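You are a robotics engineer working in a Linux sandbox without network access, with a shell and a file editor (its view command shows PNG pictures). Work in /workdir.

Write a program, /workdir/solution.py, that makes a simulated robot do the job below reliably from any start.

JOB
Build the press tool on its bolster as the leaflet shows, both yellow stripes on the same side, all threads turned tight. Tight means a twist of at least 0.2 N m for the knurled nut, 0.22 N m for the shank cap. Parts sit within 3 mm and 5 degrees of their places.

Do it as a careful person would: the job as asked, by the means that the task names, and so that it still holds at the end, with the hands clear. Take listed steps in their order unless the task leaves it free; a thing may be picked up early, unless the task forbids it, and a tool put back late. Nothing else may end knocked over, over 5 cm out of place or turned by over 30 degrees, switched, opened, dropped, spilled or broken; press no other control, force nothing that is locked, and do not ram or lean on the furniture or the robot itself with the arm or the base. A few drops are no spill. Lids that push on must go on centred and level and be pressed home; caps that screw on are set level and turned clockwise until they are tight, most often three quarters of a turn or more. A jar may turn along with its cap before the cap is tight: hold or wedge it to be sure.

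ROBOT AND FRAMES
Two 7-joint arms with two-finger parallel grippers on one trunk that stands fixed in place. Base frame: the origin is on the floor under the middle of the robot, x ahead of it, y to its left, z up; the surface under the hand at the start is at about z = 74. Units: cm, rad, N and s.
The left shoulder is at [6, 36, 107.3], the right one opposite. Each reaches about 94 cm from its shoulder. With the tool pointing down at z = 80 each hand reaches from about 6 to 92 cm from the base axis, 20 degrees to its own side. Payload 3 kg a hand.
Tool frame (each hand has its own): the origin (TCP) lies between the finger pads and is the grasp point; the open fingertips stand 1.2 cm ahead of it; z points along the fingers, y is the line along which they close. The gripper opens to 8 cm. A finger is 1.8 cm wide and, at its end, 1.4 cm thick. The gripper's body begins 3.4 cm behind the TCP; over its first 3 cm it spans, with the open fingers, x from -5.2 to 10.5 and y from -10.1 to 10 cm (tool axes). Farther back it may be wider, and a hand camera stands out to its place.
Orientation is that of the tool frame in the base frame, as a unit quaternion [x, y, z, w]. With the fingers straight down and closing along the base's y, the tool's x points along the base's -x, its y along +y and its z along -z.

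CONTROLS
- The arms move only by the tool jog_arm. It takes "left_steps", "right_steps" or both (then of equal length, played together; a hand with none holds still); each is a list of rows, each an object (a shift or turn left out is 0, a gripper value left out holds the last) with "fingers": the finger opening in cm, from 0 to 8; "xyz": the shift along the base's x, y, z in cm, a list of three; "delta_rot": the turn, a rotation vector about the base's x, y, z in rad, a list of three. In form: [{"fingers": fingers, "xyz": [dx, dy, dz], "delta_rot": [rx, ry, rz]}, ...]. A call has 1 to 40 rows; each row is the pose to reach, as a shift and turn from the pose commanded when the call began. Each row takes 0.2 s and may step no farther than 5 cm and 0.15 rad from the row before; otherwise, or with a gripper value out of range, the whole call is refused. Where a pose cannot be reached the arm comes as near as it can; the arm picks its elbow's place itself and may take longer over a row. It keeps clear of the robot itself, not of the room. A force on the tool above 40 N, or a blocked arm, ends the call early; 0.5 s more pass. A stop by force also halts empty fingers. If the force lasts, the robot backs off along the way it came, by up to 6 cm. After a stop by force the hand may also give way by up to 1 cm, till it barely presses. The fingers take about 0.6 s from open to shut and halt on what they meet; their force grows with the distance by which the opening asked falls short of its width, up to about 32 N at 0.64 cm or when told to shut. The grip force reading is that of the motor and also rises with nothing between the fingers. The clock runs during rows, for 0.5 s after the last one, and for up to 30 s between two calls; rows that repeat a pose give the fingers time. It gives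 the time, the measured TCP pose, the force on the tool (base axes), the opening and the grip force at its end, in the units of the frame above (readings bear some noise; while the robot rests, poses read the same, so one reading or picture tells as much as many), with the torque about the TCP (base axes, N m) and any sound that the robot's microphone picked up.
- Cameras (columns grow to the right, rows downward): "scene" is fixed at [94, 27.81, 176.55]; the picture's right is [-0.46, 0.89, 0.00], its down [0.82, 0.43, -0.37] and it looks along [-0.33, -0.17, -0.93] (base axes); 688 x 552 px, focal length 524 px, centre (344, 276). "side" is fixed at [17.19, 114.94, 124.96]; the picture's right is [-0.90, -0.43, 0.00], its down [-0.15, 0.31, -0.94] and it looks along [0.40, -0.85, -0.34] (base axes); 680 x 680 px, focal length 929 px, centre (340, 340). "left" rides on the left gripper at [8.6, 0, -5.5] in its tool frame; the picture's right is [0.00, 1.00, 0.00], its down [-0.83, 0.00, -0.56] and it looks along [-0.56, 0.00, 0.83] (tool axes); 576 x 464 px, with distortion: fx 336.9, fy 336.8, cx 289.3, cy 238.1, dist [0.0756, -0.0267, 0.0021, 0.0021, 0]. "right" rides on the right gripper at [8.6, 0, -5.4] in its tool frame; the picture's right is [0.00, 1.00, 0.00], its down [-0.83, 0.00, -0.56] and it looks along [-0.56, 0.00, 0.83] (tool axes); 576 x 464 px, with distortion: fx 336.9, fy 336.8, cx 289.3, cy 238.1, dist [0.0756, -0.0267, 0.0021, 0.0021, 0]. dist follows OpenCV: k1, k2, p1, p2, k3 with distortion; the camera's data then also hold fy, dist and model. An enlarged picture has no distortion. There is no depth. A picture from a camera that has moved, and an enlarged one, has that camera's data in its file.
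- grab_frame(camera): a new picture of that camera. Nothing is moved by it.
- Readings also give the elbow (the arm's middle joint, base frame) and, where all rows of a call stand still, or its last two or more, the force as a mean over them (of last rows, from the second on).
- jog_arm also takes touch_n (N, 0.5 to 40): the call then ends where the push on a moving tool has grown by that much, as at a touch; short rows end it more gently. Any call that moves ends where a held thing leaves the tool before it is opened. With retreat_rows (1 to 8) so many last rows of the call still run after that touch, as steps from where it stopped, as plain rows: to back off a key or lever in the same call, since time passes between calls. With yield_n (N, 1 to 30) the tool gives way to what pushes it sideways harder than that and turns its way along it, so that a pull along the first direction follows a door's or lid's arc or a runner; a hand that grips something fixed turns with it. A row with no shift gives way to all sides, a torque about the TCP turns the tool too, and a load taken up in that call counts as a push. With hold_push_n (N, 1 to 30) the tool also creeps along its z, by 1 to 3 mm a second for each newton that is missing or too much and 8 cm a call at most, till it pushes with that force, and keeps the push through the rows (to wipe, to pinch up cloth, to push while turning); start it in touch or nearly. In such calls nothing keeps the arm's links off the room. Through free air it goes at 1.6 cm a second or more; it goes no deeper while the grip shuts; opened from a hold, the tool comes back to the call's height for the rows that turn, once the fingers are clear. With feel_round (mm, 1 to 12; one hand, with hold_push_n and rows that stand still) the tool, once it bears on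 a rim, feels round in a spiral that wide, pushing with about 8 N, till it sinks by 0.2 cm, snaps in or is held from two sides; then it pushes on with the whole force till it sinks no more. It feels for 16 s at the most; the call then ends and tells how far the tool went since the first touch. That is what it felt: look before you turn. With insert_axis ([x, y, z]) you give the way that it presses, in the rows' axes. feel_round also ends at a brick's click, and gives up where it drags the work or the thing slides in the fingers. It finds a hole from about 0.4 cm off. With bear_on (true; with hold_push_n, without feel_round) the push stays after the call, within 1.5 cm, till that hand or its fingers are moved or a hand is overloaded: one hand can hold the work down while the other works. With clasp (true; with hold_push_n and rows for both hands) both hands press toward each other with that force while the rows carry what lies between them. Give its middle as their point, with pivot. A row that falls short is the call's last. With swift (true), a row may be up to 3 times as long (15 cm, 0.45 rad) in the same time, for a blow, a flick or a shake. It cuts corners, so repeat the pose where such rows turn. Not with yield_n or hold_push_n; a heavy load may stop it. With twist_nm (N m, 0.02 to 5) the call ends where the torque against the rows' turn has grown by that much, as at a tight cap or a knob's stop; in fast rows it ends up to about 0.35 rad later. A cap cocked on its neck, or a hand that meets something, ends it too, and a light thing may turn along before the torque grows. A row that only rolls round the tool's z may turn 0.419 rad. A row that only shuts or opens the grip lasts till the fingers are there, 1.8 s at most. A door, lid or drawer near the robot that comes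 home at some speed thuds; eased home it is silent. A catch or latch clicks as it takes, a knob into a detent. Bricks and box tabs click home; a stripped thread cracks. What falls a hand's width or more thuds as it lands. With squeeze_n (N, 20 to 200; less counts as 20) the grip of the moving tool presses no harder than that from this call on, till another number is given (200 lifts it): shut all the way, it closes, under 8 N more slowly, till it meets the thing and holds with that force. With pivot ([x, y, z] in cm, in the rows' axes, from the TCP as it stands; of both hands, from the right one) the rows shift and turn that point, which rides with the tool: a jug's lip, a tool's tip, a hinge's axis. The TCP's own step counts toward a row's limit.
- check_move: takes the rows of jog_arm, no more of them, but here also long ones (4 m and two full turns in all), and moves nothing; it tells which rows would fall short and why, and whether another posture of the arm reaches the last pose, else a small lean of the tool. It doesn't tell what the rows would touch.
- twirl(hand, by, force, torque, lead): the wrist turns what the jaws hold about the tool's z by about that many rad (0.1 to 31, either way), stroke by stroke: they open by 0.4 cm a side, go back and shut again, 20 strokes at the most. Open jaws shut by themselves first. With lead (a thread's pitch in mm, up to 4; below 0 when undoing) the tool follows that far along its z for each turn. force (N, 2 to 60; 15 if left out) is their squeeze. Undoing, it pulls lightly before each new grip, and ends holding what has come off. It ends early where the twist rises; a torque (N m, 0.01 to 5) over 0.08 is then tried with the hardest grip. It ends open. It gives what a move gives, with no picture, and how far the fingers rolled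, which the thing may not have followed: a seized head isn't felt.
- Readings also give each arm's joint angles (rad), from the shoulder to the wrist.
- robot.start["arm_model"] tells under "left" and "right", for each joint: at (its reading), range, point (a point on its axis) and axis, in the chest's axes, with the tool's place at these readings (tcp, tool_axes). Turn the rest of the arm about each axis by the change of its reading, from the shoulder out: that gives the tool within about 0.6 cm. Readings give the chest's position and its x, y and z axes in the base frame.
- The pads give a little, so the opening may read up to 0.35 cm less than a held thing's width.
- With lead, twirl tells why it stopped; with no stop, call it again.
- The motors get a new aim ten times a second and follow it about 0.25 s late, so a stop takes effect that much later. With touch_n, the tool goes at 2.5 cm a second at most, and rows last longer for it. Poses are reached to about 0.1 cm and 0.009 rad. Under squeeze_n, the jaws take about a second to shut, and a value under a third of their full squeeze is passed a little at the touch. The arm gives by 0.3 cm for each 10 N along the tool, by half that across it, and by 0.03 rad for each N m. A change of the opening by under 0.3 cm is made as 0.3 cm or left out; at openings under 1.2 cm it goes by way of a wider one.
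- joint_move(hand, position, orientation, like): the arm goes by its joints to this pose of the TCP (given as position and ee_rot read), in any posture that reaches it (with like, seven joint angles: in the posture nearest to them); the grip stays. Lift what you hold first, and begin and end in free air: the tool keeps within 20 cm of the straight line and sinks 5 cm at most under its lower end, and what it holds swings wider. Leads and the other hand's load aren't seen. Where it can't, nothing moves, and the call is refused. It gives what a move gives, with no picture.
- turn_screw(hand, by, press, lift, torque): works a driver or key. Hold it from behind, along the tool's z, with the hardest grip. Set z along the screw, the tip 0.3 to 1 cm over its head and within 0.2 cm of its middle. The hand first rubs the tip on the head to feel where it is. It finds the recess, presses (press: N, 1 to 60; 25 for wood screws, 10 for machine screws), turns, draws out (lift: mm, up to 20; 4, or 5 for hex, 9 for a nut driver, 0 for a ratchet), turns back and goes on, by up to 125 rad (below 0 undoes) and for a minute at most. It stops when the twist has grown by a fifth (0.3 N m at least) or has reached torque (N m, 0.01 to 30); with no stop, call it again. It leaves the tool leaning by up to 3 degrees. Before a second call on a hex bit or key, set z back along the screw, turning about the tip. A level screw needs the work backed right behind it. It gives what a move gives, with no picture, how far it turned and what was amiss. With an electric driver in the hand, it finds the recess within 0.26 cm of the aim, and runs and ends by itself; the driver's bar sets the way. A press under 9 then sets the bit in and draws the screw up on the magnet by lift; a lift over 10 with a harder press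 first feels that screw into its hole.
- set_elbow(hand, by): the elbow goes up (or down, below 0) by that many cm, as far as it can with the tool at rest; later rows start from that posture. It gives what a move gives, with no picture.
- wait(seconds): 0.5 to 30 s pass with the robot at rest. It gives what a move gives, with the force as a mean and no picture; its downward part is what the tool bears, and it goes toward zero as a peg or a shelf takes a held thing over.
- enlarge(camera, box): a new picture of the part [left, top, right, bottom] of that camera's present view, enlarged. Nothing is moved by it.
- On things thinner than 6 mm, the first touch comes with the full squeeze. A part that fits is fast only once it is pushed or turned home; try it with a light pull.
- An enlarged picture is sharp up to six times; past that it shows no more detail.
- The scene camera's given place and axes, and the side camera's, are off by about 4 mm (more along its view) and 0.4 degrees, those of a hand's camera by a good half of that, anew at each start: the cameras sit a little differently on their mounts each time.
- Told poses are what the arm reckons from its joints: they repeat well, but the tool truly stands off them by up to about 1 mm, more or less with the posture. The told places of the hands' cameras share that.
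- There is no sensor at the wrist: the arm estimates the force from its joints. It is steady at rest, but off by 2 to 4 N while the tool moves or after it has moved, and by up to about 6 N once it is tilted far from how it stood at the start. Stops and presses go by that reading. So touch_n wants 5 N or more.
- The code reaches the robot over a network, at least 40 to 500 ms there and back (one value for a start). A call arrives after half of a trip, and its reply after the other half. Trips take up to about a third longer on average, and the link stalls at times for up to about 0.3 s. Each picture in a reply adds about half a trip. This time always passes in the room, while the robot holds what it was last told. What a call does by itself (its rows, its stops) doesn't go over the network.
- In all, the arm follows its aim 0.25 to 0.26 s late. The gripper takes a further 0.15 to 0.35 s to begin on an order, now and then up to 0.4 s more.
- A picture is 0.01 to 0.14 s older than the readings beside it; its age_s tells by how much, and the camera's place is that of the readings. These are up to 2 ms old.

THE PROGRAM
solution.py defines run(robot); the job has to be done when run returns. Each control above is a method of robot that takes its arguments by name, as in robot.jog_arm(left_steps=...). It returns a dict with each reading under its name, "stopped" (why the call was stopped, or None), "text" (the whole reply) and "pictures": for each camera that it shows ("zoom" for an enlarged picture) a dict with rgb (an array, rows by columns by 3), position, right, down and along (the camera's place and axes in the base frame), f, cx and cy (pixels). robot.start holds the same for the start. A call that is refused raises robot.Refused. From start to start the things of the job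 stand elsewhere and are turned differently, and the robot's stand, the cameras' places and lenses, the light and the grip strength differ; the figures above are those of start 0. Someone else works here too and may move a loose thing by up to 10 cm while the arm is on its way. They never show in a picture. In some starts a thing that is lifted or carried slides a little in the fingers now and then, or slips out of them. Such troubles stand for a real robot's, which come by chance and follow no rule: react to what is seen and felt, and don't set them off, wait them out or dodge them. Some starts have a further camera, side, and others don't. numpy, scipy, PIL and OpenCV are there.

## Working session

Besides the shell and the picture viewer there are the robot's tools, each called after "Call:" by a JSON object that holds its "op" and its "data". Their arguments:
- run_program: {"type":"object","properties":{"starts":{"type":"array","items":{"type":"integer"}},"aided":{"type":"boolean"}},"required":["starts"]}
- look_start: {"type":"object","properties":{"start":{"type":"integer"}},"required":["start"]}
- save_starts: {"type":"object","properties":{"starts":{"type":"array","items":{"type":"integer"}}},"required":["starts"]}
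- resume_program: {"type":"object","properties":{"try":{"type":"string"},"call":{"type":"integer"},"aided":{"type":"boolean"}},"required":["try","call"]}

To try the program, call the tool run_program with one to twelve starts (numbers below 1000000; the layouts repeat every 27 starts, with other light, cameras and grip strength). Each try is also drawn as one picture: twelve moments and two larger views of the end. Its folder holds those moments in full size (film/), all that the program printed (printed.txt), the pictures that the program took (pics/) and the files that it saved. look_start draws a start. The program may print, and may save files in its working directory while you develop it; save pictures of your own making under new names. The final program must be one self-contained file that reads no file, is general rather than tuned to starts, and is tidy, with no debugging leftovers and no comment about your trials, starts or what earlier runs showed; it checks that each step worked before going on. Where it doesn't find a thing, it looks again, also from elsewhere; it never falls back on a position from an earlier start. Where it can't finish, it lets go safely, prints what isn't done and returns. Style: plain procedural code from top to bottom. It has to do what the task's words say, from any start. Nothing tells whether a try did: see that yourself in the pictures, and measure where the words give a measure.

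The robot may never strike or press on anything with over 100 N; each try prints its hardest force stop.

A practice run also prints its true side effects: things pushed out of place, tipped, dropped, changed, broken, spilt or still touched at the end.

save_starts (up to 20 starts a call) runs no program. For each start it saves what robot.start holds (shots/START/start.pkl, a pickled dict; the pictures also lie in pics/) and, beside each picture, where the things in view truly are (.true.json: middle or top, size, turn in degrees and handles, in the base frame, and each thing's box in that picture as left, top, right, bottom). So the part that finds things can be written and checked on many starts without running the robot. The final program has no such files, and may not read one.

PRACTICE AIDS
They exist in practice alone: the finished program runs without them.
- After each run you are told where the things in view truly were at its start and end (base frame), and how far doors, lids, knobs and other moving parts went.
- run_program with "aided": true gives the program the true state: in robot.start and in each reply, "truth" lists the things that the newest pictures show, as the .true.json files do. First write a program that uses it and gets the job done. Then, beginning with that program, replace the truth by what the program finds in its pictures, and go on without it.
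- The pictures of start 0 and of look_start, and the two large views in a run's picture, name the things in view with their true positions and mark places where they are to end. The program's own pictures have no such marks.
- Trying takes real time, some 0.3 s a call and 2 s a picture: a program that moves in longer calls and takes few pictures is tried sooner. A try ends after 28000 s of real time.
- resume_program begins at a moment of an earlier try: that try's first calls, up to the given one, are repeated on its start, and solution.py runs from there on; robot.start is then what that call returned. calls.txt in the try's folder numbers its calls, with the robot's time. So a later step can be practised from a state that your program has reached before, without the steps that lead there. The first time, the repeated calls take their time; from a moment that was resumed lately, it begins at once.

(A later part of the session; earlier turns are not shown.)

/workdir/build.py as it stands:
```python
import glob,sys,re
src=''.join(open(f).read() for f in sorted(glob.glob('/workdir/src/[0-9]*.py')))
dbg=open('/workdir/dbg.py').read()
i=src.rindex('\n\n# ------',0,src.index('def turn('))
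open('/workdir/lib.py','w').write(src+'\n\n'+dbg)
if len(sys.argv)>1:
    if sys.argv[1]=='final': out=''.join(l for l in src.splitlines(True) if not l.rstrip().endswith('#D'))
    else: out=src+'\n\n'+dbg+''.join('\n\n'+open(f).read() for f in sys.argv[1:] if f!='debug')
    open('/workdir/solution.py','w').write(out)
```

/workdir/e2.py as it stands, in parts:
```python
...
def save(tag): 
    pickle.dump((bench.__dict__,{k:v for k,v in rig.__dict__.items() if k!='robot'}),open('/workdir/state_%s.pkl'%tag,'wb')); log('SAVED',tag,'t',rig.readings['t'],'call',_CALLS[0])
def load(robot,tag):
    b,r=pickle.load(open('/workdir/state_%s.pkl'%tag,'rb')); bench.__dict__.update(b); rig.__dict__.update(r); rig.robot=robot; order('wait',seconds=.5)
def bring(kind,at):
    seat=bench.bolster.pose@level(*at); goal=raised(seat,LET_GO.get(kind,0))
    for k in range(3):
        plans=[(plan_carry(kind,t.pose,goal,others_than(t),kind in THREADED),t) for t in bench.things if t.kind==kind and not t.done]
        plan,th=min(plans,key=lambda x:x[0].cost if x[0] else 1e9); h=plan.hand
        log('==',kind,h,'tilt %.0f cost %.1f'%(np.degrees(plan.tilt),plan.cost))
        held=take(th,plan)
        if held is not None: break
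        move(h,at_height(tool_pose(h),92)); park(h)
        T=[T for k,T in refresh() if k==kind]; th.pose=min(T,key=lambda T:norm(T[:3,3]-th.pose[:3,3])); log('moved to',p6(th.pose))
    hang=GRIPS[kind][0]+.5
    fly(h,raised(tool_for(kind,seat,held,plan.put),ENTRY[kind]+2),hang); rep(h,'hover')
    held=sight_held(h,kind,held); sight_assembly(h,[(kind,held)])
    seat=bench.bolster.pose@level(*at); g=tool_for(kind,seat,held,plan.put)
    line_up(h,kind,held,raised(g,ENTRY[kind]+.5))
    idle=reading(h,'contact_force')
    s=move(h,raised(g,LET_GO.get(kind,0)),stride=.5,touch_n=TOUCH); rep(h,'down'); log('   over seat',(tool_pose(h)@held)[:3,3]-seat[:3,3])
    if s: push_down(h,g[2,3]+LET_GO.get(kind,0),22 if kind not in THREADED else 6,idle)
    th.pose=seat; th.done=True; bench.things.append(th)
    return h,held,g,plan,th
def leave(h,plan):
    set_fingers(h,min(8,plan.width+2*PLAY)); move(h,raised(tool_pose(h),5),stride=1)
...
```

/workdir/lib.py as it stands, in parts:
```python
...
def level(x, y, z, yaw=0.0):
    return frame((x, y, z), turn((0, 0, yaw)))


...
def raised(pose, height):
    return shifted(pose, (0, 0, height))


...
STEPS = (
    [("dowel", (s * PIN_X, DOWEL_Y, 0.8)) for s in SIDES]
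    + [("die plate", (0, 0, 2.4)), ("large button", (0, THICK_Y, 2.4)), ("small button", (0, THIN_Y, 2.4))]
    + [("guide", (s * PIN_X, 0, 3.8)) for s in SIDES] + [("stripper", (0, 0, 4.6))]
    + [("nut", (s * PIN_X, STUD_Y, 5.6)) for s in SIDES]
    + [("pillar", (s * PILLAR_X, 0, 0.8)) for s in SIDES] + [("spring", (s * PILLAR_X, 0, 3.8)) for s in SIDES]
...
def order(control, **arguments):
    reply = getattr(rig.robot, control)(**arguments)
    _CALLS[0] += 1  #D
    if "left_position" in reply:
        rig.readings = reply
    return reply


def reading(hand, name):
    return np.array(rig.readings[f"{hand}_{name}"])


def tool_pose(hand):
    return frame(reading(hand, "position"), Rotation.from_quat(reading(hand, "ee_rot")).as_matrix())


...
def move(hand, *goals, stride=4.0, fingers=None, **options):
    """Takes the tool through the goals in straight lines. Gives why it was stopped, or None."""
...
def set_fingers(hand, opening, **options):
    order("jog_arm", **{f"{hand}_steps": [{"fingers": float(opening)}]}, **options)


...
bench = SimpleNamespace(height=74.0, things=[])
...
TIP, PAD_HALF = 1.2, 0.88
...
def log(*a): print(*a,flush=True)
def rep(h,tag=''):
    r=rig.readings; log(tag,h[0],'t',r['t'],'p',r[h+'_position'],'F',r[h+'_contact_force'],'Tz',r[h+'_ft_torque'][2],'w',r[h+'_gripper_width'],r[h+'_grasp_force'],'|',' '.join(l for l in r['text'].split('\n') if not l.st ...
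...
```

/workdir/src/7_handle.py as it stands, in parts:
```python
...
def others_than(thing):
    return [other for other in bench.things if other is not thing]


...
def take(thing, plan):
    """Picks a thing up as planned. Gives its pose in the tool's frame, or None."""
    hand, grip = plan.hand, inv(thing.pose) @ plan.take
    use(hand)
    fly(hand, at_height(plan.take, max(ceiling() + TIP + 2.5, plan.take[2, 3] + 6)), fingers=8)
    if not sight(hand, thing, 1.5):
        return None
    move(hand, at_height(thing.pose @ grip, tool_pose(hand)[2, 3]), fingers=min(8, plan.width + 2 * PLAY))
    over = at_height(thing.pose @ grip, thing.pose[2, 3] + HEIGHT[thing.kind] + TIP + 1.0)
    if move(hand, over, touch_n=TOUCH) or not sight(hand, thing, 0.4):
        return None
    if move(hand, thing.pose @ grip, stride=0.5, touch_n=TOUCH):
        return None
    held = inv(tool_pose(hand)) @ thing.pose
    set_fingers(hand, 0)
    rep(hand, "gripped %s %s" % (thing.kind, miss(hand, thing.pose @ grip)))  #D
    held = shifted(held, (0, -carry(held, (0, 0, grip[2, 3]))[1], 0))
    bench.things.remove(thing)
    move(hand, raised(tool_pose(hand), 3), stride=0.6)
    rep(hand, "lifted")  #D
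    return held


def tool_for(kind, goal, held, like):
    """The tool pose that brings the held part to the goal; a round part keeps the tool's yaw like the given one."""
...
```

Call:
{"op": "resume_program", "data": {"try": "014_start5", "call": 129, "aided": true}}

```text
start 5: the program crashed; ended at 290 s after 91 calls; force stops 0; side effects: pt guide0 is still touched; picture: runs/015_start5/film.png
truly, at the start (base frame, cm): die set bolster middle [68.8, 6.5, 77.5], turned -89.0 degrees; guide pillar middle [79.1, 38.8, 80.5], turned -88.0 degrees; dowel pin middle [79.5, 30.0, 77.1], turned -88.0 degrees; strip guide middle [58.3, 20.9, 74.4], turned 89.0 degrees; urethane spring middle [57.2, -29.8, 76.5], turned 68.0 degrees; guide pillar middle [79.3, 34.3, 80.5], turned -88.0 degrees; dowel pin middle [79.6, 26.4, 77.1], turned -88.0 degrees; strip guide middle [67.1, 50.6, 74.4], turned 121.0 degrees; urethane spring middle [70.6, -8.2, 76.5], turned -172.0 degrees; die plate middle [54.0, 34.1, 74.7], turned 107.0 degrees; stripper plate middle [52.6, -9.2, 74.5], turned -141.0 degrees; punch plate middle [80.0, -15.0, 75.4], turned -85.0 degrees; small die button middle [72.0, 35.7, 74.7], turned -137.0 degrees; thin punch middle [79.8, 22.8, 78.7], turned -88.0 degrees; large die button middle [72.1, 43.5, 74.7], turned 94.0 degrees; thick punch middle [79.9, 18.8, 78.7], turned -88.0 degrees
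truly, at the end (base frame, cm): die set bolster middle [68.8, 6.5, 77.5], turned -89.0 degrees; guide pillar middle [79.1, 38.8, 80.5], turned -88.0 degrees; dowel pin middle [67.1, 9.2, 77.1], turned -16.0 degrees; strip guide middle [58.3, 21.0, 74.4], turned 89.0 degrees; urethane spring middle [57.2, -29.8, 76.5], turned 68.0 degrees; guide pillar middle [79.3, 34.3, 80.5], turned -88.0 degrees; dowel pin middle [67.3, 3.8, 77.1], turned -49.0 degrees; strip guide middle [67.1, 50.6, 74.4], turned 121.0 degrees; urethane spring middle [70.6, -8.2, 76.5], turned -172.0 degrees; die plate middle [68.8, 6.5, 77.1], turned -89.0 degrees; stripper plate middle [52.6, -9.2, 74.5], turned -141.0 degrees; punch plate middle [80.0, -15.0, 75.4], turned -85.0 degrees; small die button middle [67.6, 6.5, 77.1], turned 154.0 degrees; thin punch middle [79.8, 22.8, 78.7], turned -88.0 degrees; large die button middle [69.7, 6.5, 77.1], turned 42.0 degrees; thick punch middle [79.9, 18.8, 78.7], turned -88.0 degrees
 0.51  0.05 -0.  ] q 0.58 rt 282
[9] held small button [ 67.53   6.59  79.91 -68.39] d [-0.01  0.12  0.14  0.28  0.24  0.  ] q 0.62 rt 282
[10] assembly bolster [ 68.8    6.49  74.04 -88.59] d [-0.02 -0.    0.01 -0.02 -0.06 -0.08] q 0.73 rt 283
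   line up [-0.118  0.024]
   line up [0.05  0.037]
   line up [0.03  0.017]
down l t 241.2 p [67.64, 6.49, 79.35] F [-0.4, 1.9, 6.2] Tz 0.11 w 1.32 32.3 | 
   over seat [ 0.045 -0.017  1.201]
   line up [-0.022 -0.037]
touch l t 248.7 p [67.58, 6.4, 80.21] F [-0.4, 0.8, 2.1] Tz 0.03 w 0.0 23.2 | stopped in row 2 (left hand): TOUCH
   push [67.58  6.4  80.21] [-0.8 -0.2  1.2] short 1.37
   push [67.59  6.4  80.2 ] [-2.1  0.5  4.3] short 1.36
   push [67.56  6.41 80.18] [-1.  -0.6  6.4] short 1.34
   push [67.57  6.41 80.13] [-3.1  1.3  9.5] short 1.29
   push [67.56  6.41 80.11] [-2.7  0.3 11.7] short 1.27
   push [67.56  6.41 80.11] [-4.4  1.1 15.7] short 1.27
   push [67.56  6.41 80.11] [-4.9  1.5 17.6] short 1.27
   push [67.54  6.4  79.9 ] [-2.5  2.1 17. ] short 1.06
   push [67.54  6.4  79.89] [-5.3  2.1 20.4] short 1.05
   push [67.55  6.41 79.72] [-4.5  2.6 21.3] short 0.88
   push [67.52  6.43 79.57] [-1.9  0.5 20.8] short 0.73
   push [67.54  6.4  79.39] [-1.4  1.3 20.9] short 0.55
   push [67.52  6.41 79.2 ] [-1.5  0.6 20.8] short 0.36
   push [67.53  6.42 79.05] [-1.5  0.  21.8] short 0.21
   push [67.53  6.42 79.05] [-2.7  0.7 24.6] short 0.21
   push [67.53  6.42 79.04] [-4.5  1.4 28.5] short 0.20
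   push [67.53  6.42 79.04] [-4.3  3.2 32.1] short 0.20
== guide right tilt 0 cost 0.6
[11] sight guide [58.53 20.81 73.98 88.47] d [ 0.23 -0.09 -0.02  0.   -0.13 -0.53] q 0.82 rt 357
[12] sight guide [58.51 20.84 73.97 88.53] d [-0.02  0.03 -0.03 -0.02 -0.18  0.07] q 0.83 rt 361
gripped guide 0.06650530500955024 r t 289.7 p [58.49, 20.88, 75.35] F [0.2, -0.7, 0.5] Tz -0.07 w 2.15 32.3 | 
Traceback (most recent call last):
  File "solution.py", line 892, in run
    h,held,g,plan,th=bring(kind,at)
                     ~~~~~^^^^^^^^^
  File "solution.py", line 861, in bring
    held=take(th,plan)
  File "solution.py", line 797, in take
    bench.things.remove(thing)
    ~~~~~~~~~~~~~~~~~~~^^^^^^^
ValueError: The truth value of an array with more than one element is ambiguous. Use a.any() or a.all()
```

```bash
cd /workdir && cut -c1-130 runs/015_start5/printed.txt | grep -v -e '^lifted' -e '^hover' -e 'sight' -e 'line up' | head -110
```

```text
== large button left tilt 0 cost 0.0
gripped large button 0.07537109876170368 l t 178.4 p [72.15, 43.55, 75.75] F [0.3, 1.4, 1.8] Tz 0.23 w 2.11 31.8 | 
[3] held large button [69.68  6.34 79.71 41.93] d [ 0.01 -0.   -0.   -0.13 -0.69 -0.01] q 0.62 rt 177
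[4] held large button [69.67  6.45 79.78 41.94] d [ 0.    0.1   0.06  0.35 -0.66  0.01] q 0.67 rt 177
[5] assembly bolster [ 68.82   6.49  74.03 -88.51] d [ 0.05  0.16  0.08  0.02 -0.09 -0.07] q 0.74 rt 178
down l t 189.2 p [69.81, 6.47, 79.39] F [-2.2, 1.6, 7.6] Tz 0.31 w 2.11 32.2 | 
   over seat [ 0.088 -0.051  1.229]
touch l t 197.4 p [69.7, 6.49, 80.31] F [1.5, 1.0, 1.7] Tz 0.18 w 0.0 23.6 | stopped in row 2 (left hand): TOUCH
   push [69.7   6.49 80.31] [ 0.5  0.4 -0.5] short 1.48
   push [69.71  6.48 80.3 ] [-1.3  1.3  2.9] short 1.47
   push [69.71  6.48 80.3 ] [-3.3  1.9  7.1] short 1.47
   push [69.71  6.48 80.3 ] [-4.2  2.7  8.7] short 1.47
   push [69.7   6.48 80.29] [-2.5  2.1 11. ] short 1.46
   push [69.69  6.49 80.28] [-4.1  3.2 14.4] short 1.45
   push [69.69  6.49 80.28] [-5.8  3.8 18.5] short 1.45
   push [69.68  6.49 80.27] [-7.   4.7 20.2] short 1.44
   push [69.64  6.5  79.51] [-1.7 -0.2 12.8] short 0.68
   push [69.63  6.5  79.5 ] [-1.3 -0.1 14.5] short 0.67
   push [69.64  6.5  79.29] [-1.2 -0.9 14.1] short 0.46
   push [69.65  6.5  79.11] [-1.9 -0.2 14.5] short 0.28
   push [69.66  6.51 79.05] [-2.  -0.4 15.1] short 0.22
   push [69.66  6.51 79.05] [-1.5 -1.6 17.8] short 0.22
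   push [69.66  6.51 79.05] [-1.2 -0.1 21.8] short 0.22
   push [69.66  6.51 79.05] [-1.9  0.6 23.3] short 0.22
   push [69.66  6.51 79.05] [-3.7  1.5 26.9] short 0.22
   push [69.66  6.51 79.05] [-5.1  2.2 30.6] short 0.22
== small button left tilt 0 cost 0.0
gripped small button 0.06738815792434899 l t 228.7 p [71.99, 35.76, 75.74] F [0.3, 1.5, 1.9] Tz 0.21 w 1.32 32.3 | 
[8] held small button [ 67.54   6.48  79.83 -68.39] d [-0.    0.02  0.06  0.51  0.05 -0.  ] q 0.58 rt 282
[9] held small button [ 67.53   6.59  79.91 -68.39] d [-0.01  0.12  0.14  0.28  0.24  0.  ] q 0.62 rt 282
[10] assembly bolster [ 68.8    6.49  74.04 -88.59] d [-0.02 -0.    0.01 -0.02 -0.06 -0.08] q 0.73 rt 283
down l t 241.2 p [67.64, 6.49, 79.35] F [-0.4, 1.9, 6.2] Tz 0.11 w 1.32 32.3 | 
   over seat [ 0.045 -0.017  1.201]
touch l t 248.7 p [67.58, 6.4, 80.21] F [-0.4, 0.8, 2.1] Tz 0.03 w 0.0 23.2 | stopped in row 2 (left hand): TOUCH
   push [67.58  6.4  80.21] [-0.8 -0.2  1.2] short 1.37
   push [67.59  6.4  80.2 ] [-2.1  0.5  4.3] short 1.36
   push [67.56  6.41 80.18] [-1.  -0.6  6.4] short 1.34
   push [67.57  6.41 80.13] [-3.1  1.3  9.5] short 1.29
   push [67.56  6.41 80.11] [-2.7  0.3 11.7] short 1.27
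   push [67.56  6.41 80.11] [-4.4  1.1 15.7] short 1.27
   push [67.56  6.41 80.11] [-4.9  1.5 17.6] short 1.27
   push [67.54  6.4  79.9 ] [-2.5  2.1 17. ] short 1.06
   push [67.54  6.4  79.89] [-5.3  2.1 20.4] short 1.05
   push [67.55  6.41 79.72] [-4.5  2.6 21.3] short 0.88
   push [67.52  6.43 79.57] [-1.9  0.5 20.8] short 0.73
   push [67.54  6.4  79.39] [-1.4  1.3 20.9] short 0.55
   push [67.52  6.41 79.2 ] [-1.5  0.6 20.8] short 0.36
   push [67.53  6.42 79.05] [-1.5  0.  21.8] short 0.21
   push [67.53  6.42 79.05] [-2.7  0.7 24.6] short 0.21
   push [67.53  6.42 79.04] [-4.5  1.4 28.5] short 0.20
   push [67.53  6.42 79.04] [-4.3  3.2 32.1] short 0.20
== guide right tilt 0 cost 0.6
gripped guide 0.06650530500955024 r t 289.7 p [58.49, 20.88, 75.35] F [0.2, -0.7, 0.5] Tz -0.07 w 2.15 32.3 | 
Traceback (most recent call last):
  File "solution.py", line 892, in run
    h,held,g,plan,th=bring(kind,at)
                     ~~~~~^^^^^^^^^
  File "solution.py", line 861, in bring
    held=take(th,plan)
  File "solution.py", line 797, in take
    bench.things.remove(thing)
    ~~~~~~~~~~~~~~~~~~~^^^^^^^
ValueError: The truth value of an array with more than one element is ambiguous. Use a.any() or a.all()
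```

```bash
cd /workdir && tail -16 runs/015_start5/calls.txt | tr '\n' ';'; sed -i 's/    bench.things.remove(thing)/    bench.things = others_than(thing)/' src/7_handle.py; sed -i 's/    if s: push_down(h,g\[2,3\]+LET_GO.get(kind,0),22/    push_down(h,g[2,3]+LET_GO.get(kind,0),22/' e2.py
cat > e3.py <<'E'
def run(robot):
    load(robot,'a')
    init={'guide':[(58.3,20.9,89),(67.1,50.6,121)],'stripper':[(52.6,-9.2,-141)]}
    for t in bench.things:
        if t.kind in init: x,y,a=init[t.kind].pop(); t.pose=level(x,y,74,np.radians(a)); t.done=False
    set_fingers('right',8); move('right',raised(tool_pose('right'),5))
    for kind,at in STEPS[5:8]:
        h,held,g,plan,th=bring(kind,at)
        leave(h,plan)
    save('a2')
    h,held,g,plan,th=bring(*STEPS[8]); pickle.dump((h,held,g,plan),open('/workdir/nut.pkl','wb')); save('b')
    r=order('twirl',hand=h,by=6.28,force=15,torque=.25,lead=1.25); rep(h,'twirl'); log(r['text'])
E
python3 build.py e2.py e3.py
```

```text
205 259.3 s jog_arm;206 260.2 s jog_arm;207 261.1 s jog_arm;208 261.9 s jog_arm;209 262.8 s jog_arm;210 263.9 s jog_arm;211 265.5 s jog_arm;212 270.5 s jog_arm;213 276.5 s jog_arm;214 278.8 s jog_arm;215 279.0 s enlarge;216 280.7 s jog_arm;217 286.6 s jog_arm;218 286.7 s enlarge;219 288.4 s jog_arm;220 289.7 s jog_arm;
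```

Call:
{"op": "resume_program", "data": {"try": "015_start5", "call": 220, "aided": true}}

```text
start 5: the program crashed; ended at 319 s after 18 calls; force stops 0; side effects: none; picture: runs/016_start5/film.png
truly, at the start (base frame, cm): die set bolster middle [68.8, 6.5, 77.5], turned -89.0 degrees; guide pillar middle [79.1, 38.8, 80.5], turned -88.0 degrees; dowel pin middle [79.5, 30.0, 77.1], turned -88.0 degrees; strip guide middle [58.3, 20.9, 74.4], turned 89.0 degrees; urethane spring middle [57.2, -29.8, 76.5], turned 68.0 degrees; guide pillar middle [79.3, 34.3, 80.5], turned -88.0 degrees; dowel pin middle [79.6, 26.4, 77.1], turned -88.0 degrees; strip guide middle [67.1, 50.6, 74.4], turned 121.0 degrees; urethane spring middle [70.6, -8.2, 76.5], turned -172.0 degrees; die plate middle [54.0, 34.1, 74.7], turned 107.0 degrees; stripper plate middle [52.6, -9.2, 74.5], turned -141.0 degrees; punch plate middle [80.0, -15.0, 75.4], turned -85.0 degrees; small die button middle [72.0, 35.7, 74.7], turned -137.0 degrees; thin punch middle [79.8, 22.8, 78.7], turned -88.0 degrees; large die button middle [72.1, 43.5, 74.7], turned 94.0 degrees; thick punch middle [79.9, 18.8, 78.7], turned -88.0 degrees
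truly, at the end (base frame, cm): die set bolster middle [68.8, 6.5, 77.5], turned -89.0 degrees; guide pillar middle [79.1, 38.8, 80.5], turned -88.0 degrees; dowel pin middle [67.1, 9.2, 77.1], turned -16.0 degrees; strip guide middle [58.4, 20.9, 74.4], turned 90.0 degrees; urethane spring middle [57.2, -29.8, 76.5], turned 68.0 degrees; guide pillar middle [79.3, 34.3, 80.5], turned -88.0 degrees; dowel pin middle [67.3, 3.8, 77.1], turned -49.0 degrees; strip guide middle [67.1, 50.6, 74.4], turned 121.0 degrees; urethane spring middle [70.6, -8.2, 76.5], turned -172.0 degrees; die plate middle [68.8, 6.5, 77.1], turned -89.0 degrees; stripper plate middle [52.6, -9.2, 74.5], turned -141.0 degrees; punch plate middle [80.0, -15.0, 75.4], turned -85.0 degrees; small die button middle [67.6, 6.5, 77.1], turned 154.0 degrees; thin punch middle [79.8, 22.8, 78.7], turned -88.0 degrees; large die button middle [69.7, 6.5, 77.1], turned 42.0 degrees; thick punch middle [79.9, 18.8, 78.7], turned -88.0 degrees
== guide right tilt 0 cost 0.6
[1] sight guide [58.55 20.81 73.99 88.53] d [ 0.25 -0.09 -0.01  0.01 -0.08 -0.47] q 0.83 rt 183
[2] sight guide [58.51 20.82 73.97 88.55] d [-0.03  0.01 -0.03 -0.03 -0.18  0.02] q 0.81 rt 186
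gripped guide 0.07319976310667908 r t 307.4 p [58.48, 20.85, 75.32] F [-0.5, -0.1, -1.0] Tz 0.0 w 2.15 31.9 | 
lifted r t 308.9 p [58.49, 20.77, 78.29] F [-1.2, 0.8, -1.6] Tz -0.06 w 0.0 22.6 | stopped in row 5 (right hand): the held thing left the tool; the commanded pose is now the measured one
hover r t 318.1 p [68.81, 9.09, 84.4] F [0.0, -0.3, -1.0] Tz -0.12 w 0.0 23.1 | 
[3] held guide [ 68.6    9.04  83.55 -88.41] d [-0.15 -0.01  0.55 -0.17  5.89  0.07] q 0.12 rt 194
[4] held guide [ 67.65   9.    84.23 -88.26] d [-1.09 -0.05  1.24 -0.04  7.61  0.23] q 0.15 rt 194
Traceback (most recent call last):
  File "solution.py", line 893, in run
    h,held,g,plan,th=bring(kind,at)
                     ~~~~~^^^^^^^^^
  File "solution.py", line 867, in bring
    held=sight_held(h,kind,held); sight_assembly(h,[(kind,held)])
                                  ~~~~~~~~~~~~~~^^^^^^^^^^^^^^^^^
  File "solution.py", line 725, in sight_assembly
    hiding += [(SHAPES[kind], view.tool @ pose) for kind, pose in held]
                              ~~~~~~~~~~^~~~~~
ValueError: matmul: Input operand 1 does not have enough dimensions (has 0, gufunc core with signature (n?,k),(k,m?)->(n?,m?) requires 1)
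```

```bash
cd /workdir && cut -c1-250 runs/016_start5/printed.txt | grep -v -e '^lifted' -e '^hover'  -e 'line up' | head -70
```

```text
== guide right tilt 0 cost 0.6
[1] sight guide [58.55 20.81 73.99 88.53] d [ 0.25 -0.09 -0.01  0.01 -0.08 -0.47] q 0.83 rt 183
[2] sight guide [58.51 20.82 73.97 88.55] d [-0.03  0.01 -0.03 -0.03 -0.18  0.02] q 0.81 rt 186
gripped guide 0.07319976310667908 r t 307.4 p [58.48, 20.85, 75.32] F [-0.5, -0.1, -1.0] Tz 0.0 w 2.15 31.9 | 
[3] held guide [ 68.6    9.04  83.55 -88.41] d [-0.15 -0.01  0.55 -0.17  5.89  0.07] q 0.12 rt 194
[4] held guide [ 67.65   9.    84.23 -88.26] d [-1.09 -0.05  1.24 -0.04  7.61  0.23] q 0.15 rt 194
Traceback (most recent call last):
  File "solution.py", line 893, in run
    h,held,g,plan,th=bring(kind,at)
                     ~~~~~^^^^^^^^^
  File "solution.py", line 867, in bring
    held=sight_held(h,kind,held); sight_assembly(h,[(kind,held)])
                                  ~~~~~~~~~~~~~~^^^^^^^^^^^^^^^^^
  File "solution.py", line 725, in sight_assembly
    hiding += [(SHAPES[kind], view.tool @ pose) for kind, pose in held]
                              ~~~~~~~~~~^~~~~~
ValueError: matmul: Input operand 1 does not have enough dimensions (has 0, gufunc core with signature (n?,k),(k,m?)->(n?,m?) requires 1)
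```

```bash
cd /workdir
python3 - <<'E'
s=open('src/7_handle.py').read()
s=s.replace("""    bench.things = others_than(thing)
    move(hand, raised(tool_pose(hand), 3), stride=0.6)
    rep(hand, "lifted")  #D
    return held""","""    move(hand, raised(tool_pose(hand), 3), stride=0.6)
    rep(hand, "lifted")  #D
    if abs(reading(hand, "gripper_width") - plan.width) > 0.4:
        return None
    bench.things = others_than(thing)
    return held""")
open('src/7_handle.py','w').write(s)
s=open('e3.py').read()
s=s.replace("set_fingers('right',8); move('right',raised(tool_pose('right'),5))","pass")
open('e3.py','w').write(s)
E
python3 build.py e2.py e3.py
```

```text
(no output)
```

Call:
{"op": "resume_program", "data": {"try": "016_start5", "call": 236, "aided": true}}

```text
start 5: the program crashed; ended at 474 s after 90 calls; force stops 0; side effects: none; picture: runs/017_start5/film.png
truly, at the start (base frame, cm): die set bolster middle [68.8, 6.5, 77.5], turned -89.0 degrees; guide pillar middle [79.1, 38.8, 80.5], turned -88.0 degrees; dowel pin middle [79.5, 30.0, 77.1], turned -88.0 degrees; strip guide middle [58.3, 20.9, 74.4], turned 89.0 degrees; urethane spring middle [57.2, -29.8, 76.5], turned 68.0 degrees; guide pillar middle [79.3, 34.3, 80.5], turned -88.0 degrees; dowel pin middle [79.6, 26.4, 77.1], turned -88.0 degrees; strip guide middle [67.1, 50.6, 74.4], turned 121.0 degrees; urethane spring middle [70.6, -8.2, 76.5], turned -172.0 degrees; die plate middle [54.0, 34.1, 74.7], turned 107.0 degrees; stripper plate middle [52.6, -9.2, 74.5], turned -141.0 degrees; punch plate middle [80.0, -15.0, 75.4], turned -85.0 degrees; small die button middle [72.0, 35.7, 74.7], turned -137.0 degrees; thin punch middle [79.8, 22.8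, 78.7], turned -88.0 degrees; large die button middle [72.1, 43.5, 74.7], turned 94.0 degrees; thick punch middle [79.9, 18.8, 78.7], turned -88.0 degrees
truly, at the end (base frame, cm): die set bolster middle [68.8, 6.5, 77.5], turned -89.0 degrees; guide pillar middle [79.1, 38.8, 80.5], turned -88.0 degrees; dowel pin middle [67.1, 9.2, 77.1], turned -16.0 degrees; strip guide middle [68.7, 9.2, 78.2], turned -89.0 degrees; urethane spring middle [57.2, -29.8, 76.5], turned 68.0 degrees; guide pillar middle [79.3, 34.3, 80.5], turned -88.0 degrees; dowel pin middle [67.3, 3.8, 77.1], turned -49.0 degrees; strip guide middle [68.9, 3.8, 78.2], turned -89.0 degrees; urethane spring middle [70.6, -8.2, 76.5], turned -172.0 degrees; die plate middle [68.8, 6.5, 77.1], turned -89.0 degrees; stripper plate middle [68.8, 6.5, 79.1], turned -89.0 degrees; punch plate middle [80.0, -15.0, 75.4], turned -85.0 degrees; thin punch middle [79.8, 22.8, 78.7], turned -88.0 degrees; thick punch middle [79.9, 18.8, 78.7], turned -88.0 degrees; knurled nut middle [63.2, -24.4, 74.8], turned 59.0 degrees; knurled nut middle [83.0, 4.8, 74.8], turned -157.0 degrees
er [  52.53   -9.38   73.97 -141.1 ] d [-0.07 -0.18 -0.03 -0.12  0.13 -0.1 ] q 0.90 rt 127
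[12] sight stripper [  52.57   -9.36   73.96 -141.12] d [ 0.04  0.03 -0.04 -0.1   0.09 -0.02] q 0.89 rt 132
gripped stripper 0.05163053151588272 r t 435.4 p [52.58, -9.35, 75.35] F [0.4, 0.3, -0.7] Tz 0.01 w 5.58 32.6 | 
lifted r t 437.1 p [52.57, -9.37, 78.38] F [-0.4, -0.1, -4.3] Tz -0.12 w 5.58 32.3 | 
hover r t 442.6 p [68.79, 6.43, 84.38] F [-0.2, -0.3, -3.9] Tz 0.12 w 5.58 32.4 | 
[13] held stripper [ 68.73   6.38  83.02 -88.17] d [ 0.   -0.01  0.08 -0.26  0.03  0.01] q 0.89 rt 145
[14] held stripper [ 68.73   6.41  82.99 -88.18] d [-0.    0.03  0.06 -0.09  0.04  0.  ] q 0.91 rt 146
[15] assembly bolster [ 68.8    6.33  73.97 -88.54] d [ 0.01 -0.12 -0.06  0.07 -0.01 -0.02] q 0.69 rt 147
   line up [ 0.001  0.014 -0.013  0.014]
down r t 447.4 p [68.87, 6.39, 79.92] F [-0.1, -1.0, -3.5] Tz 0.11 w 5.58 31.9 | stopped in row 6 (right hand): TOUCH
   over seat [0.078 0.007 0.028]
   push [68.87  6.39 79.92] [ 0.6 -1.   1.4] short 0.03
   push [68.88  6.4  79.92] [-0.6 -1.7  5.5] short 0.03
   push [68.87  6.4  79.92] [-1.6 -2.5  9.6] short 0.03
   push [68.88  6.4  79.92] [ 0.5 -1.  10.5] short 0.03
   push [68.88  6.4  79.92] [-1.9 -2.4 14.6] short 0.03
   push [68.88  6.4  79.92] [-2.6 -3.1 17.1] short 0.03
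   push [68.88  6.41 79.91] [-2.9 -4.2 19.3] short 0.02
SAVED a2 t 456.5 call 81
== nut right tilt 0 cost 0.0
[16] sight nut [ 63.18 -24.4   74.01   0.  ] d [-0.77 -0.42  0.01  0.04  0.08 -0.  ] q 0.44 rt 212
[17] sight nut [ 63.36 -24.19  74.04  -0.  ] d [ 0.18  0.22  0.04  0.04 -0.13 -0.  ] q 0.31 rt 216
Traceback (most recent call last):
  File "solution.py", line 898, in run
    h,held,g,plan,th=bring(*STEPS[8]); pickle.dump((h,held,g,plan),open('/workdir/nut.pkl','wb')); save('b')
                     ~~~~~^^^^^^^^^^^
  File "solution.py", line 866, in bring
    T=[T for k,T in refresh() if k==kind]; th.pose=min(T,key=lambda T:norm(T[:3,3]-th.pose[:3,3])); log('moved to',p6(th.pose))
                    ~~~~~~~^^
  File "solution.py", line 851, in refresh
    T=[(NAME[t['name']],level(*t['centre'][:2],t['foot_top_z'][0],np.radians(t['yaw']))) for t in order('grab_frame',camera='scene')['truth']]
        ~~~~^^^^^^^^^^^
KeyError: 'knurled nut'
```

```bash
cd /workdir && cut -c1-250 runs/017_start5/printed.txt | grep -v -e '^hover'  -e 'line up' | head -70
```

```text
== guide right tilt 0 cost 0.6
[1] sight guide [58.55 20.9  73.98 89.02] d [ 0.25  0.   -0.02 -0.   -0.11  0.02] q 0.84 rt 23
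[2] sight guide [58.55 20.91 73.97 89.07] d [-0.    0.   -0.03 -0.01 -0.15  0.04] q 0.82 rt 27
gripped guide 0.08251873293311014 r t 338.2 p [58.59, 20.87, 75.32] F [-0.8, -0.4, -0.9] Tz 0.19 w 2.15 31.6 | 
lifted r t 339.9 p [58.51, 20.88, 78.33] F [0.2, 0.3, -3.0] Tz -0.16 w 2.15 32.1 | 
[3] held guide [ 68.71   9.07  83.02 -88.79] d [-0.01 -0.01  0.05  0.37  0.4   0.01] q 0.87 rt 41
[4] held guide [ 68.79   9.08  82.98 -88.83] d [ 0.06 -0.01 -0.    0.42  0.04 -0.03] q 0.90 rt 42
[5] assembly bolster [ 68.82   6.41  73.95 -88.63] d [ 0.05  0.08  0.   -0.06  0.08 -0.19] q 0.73 rt 43
down r t 356.3 p [68.67, 9.15, 79.13] F [-0.7, -0.7, -0.3] Tz 0.03 w 2.15 31.5 | 
   over seat [-0.039  0.014  0.091]
   push [68.67  9.15 79.13] [0.2 0.4 1.5] short 0.09
   push [68.68  9.15 79.12] [-0.6 -0.2  4.8] short 0.08
   push [68.68  9.15 79.12] [-2.6 -1.9  9.1] short 0.08
   push [68.68  9.15 79.12] [-4.2 -2.5 11.7] short 0.08
   push [68.69  9.16 79.12] [-5.  -3.6 13.7] short 0.08
   push [68.69  9.16 79.12] [-3.7 -2.6 16. ] short 0.08
   push [68.69  9.16 79.11] [-6.2 -4.4 19.6] short 0.07
   push [68.69  9.16 79.11] [-5.5 -3.8 22.4] short 0.07
== guide left tilt 0 cost 0.6
[6] sight guide [ 67.13  50.61  74.   121.09] d [ 0.03  0.01  0.    0.01 -0.02  0.09] q 0.75 rt 82
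[7] sight guide [ 67.11  50.62  74.02 121.15] d [-0.02  0.01  0.02  0.06 -0.09  0.05] q 0.91 rt 87
gripped guide 0.09340852535575708 l t 387.6 p [67.15, 50.69, 75.34] F [0.3, 0.0, 3.2] Tz 0.13 w 2.15 31.9 | 
lifted l t 389.2 p [67.08, 50.69, 78.31] F [-0.6, 0.4, -2.8] Tz -0.01 w 2.15 31.9 | 
[8] held guide [ 68.89   3.67  83.02 -88.72] d [-0.   -0.    0.01  0.18  0.13 -0.01] q 0.91 rt 102
[9] held guide [ 68.89   3.67  83.02 -88.71] d [-0.   -0.    0.01  0.18  0.12 -0.  ] q 0.90 rt 102
[10] assembly bolster [ 68.79   6.45  74.03 -88.51] d [-0.03  0.04  0.08 -0.15 -0.14  0.12] q 0.74 rt 104
down l t 406.6 p [68.76, 3.75, 79.19] F [-0.1, 2.0, 0.9] Tz 0.24 w 2.15 31.8 | 
   over seat [-0.013 -0.004  0.031]
   push [68.76  3.75 79.19] [-0.2  1.3  1.6] short 0.03
   push [68.79  3.77 79.14] [-0.5  0.9  4.1] short -0.02
== stripper right tilt 0 cost 0.0
[11] sight stripper [  52.53   -9.38   73.97 -141.1 ] d [-0.07 -0.18 -0.03 -0.12  0.13 -0.1 ] q 0.90 rt 127
[12] sight stripper [  52.57   -9.36   73.96 -141.12] d [ 0.04  0.03 -0.04 -0.1   0.09 -0.02] q 0.89 rt 132
gripped stripper 0.05163053151588272 r t 435.4 p [52.58, -9.35, 75.35] F [0.4, 0.3, -0.7] Tz 0.01 w 5.58 32.6 | 
lifted r t 437.1 p [52.57, -9.37, 78.38] F [-0.4, -0.1, -4.3] Tz -0.12 w 5.58 32.3 | 
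[13] held stripper [ 68.73   6.38  83.02 -88.17] d [ 0.   -0.01  0.08 -0.26  0.03  0.01] q 0.89 rt 145
[14] held stripper [ 68.73   6.41  82.99 -88.18] d [-0.    0.03  0.06 -0.09  0.04  0.  ] q 0.91 rt 146
[15] assembly bolster [ 68.8    6.33  73.97 -88.54] d [ 0.01 -0.12 -0.06  0.07 -0.01 -0.02] q 0.69 rt 147
down r t 447.4 p [68.87, 6.39, 79.92] F [-0.1, -1.0, -3.5] Tz 0.11 w 5.58 31.9 | stopped in row 6 (right hand): TOUCH
   over seat [0.078 0.007 0.028]
   push [68.87  6.39 79.92] [ 0.6 -1.   1.4] short 0.03
   push [68.88  6.4  79.92] [-0.6 -1.7  5.5] short 0.03
   push [68.87  6.4  79.92] [-1.6 -2.5  9.6] short 0.03
   push [68.88  6.4  79.92] [ 0.5 -1.  10.5] short 0.03
   push [68.88  6.4  79.92] [-1.9 -2.4 14.6] short 0.03
   push [68.88  6.4  79.92] [-2.6 -3.1 17.1] short 0.03
   push [68.88  6.41 79.91] [-2.9 -4.2 19.3] short 0.02
SAVED a2 t 456.5 call 81
== nut right tilt 0 cost 0.0
[16] sight nut [ 63.18 -24.4   74.01   0.  ] d [-0.77 -0.42  0.01  0.04  0.08 -0.  ] q 0.44 rt 212
[17] sight nut [ 63.36 -24.19  74.04  -0.  ] d [ 0.18  0.22  0.04  0.04 -0.13 -0.  ] q 0.31 rt 216
Traceback (most recent call last):
  File "solution.py", line 898, in run
    h,held,g,plan,th=bring(*STEPS[8]); pickle.dump((h,held,g,plan),open('/workdir/nut.pkl','wb')); save('b')
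                     ~~~~~^^^^^^^^^^^
  File "solution.py", line 866, in bring
    T=[T for k,T in refresh() if k==kind]; th.pose=min(T,key=lambda T:norm(T[:3,3]-th.pose[:3,3])); log('moved to',p6(th.pose))
                    ~~~~~~~^^
  File "solution.py", line 851, in refresh
    T=[(NAME[t['name']],level(*t['centre'][:2],t['foot_top_z'][0],np.radians(t['yaw']))) for t in order('grab_frame',camera='scene')['truth']]
        ~~~~^^^^^^^^^^^
KeyError: 'knurled nut'
```

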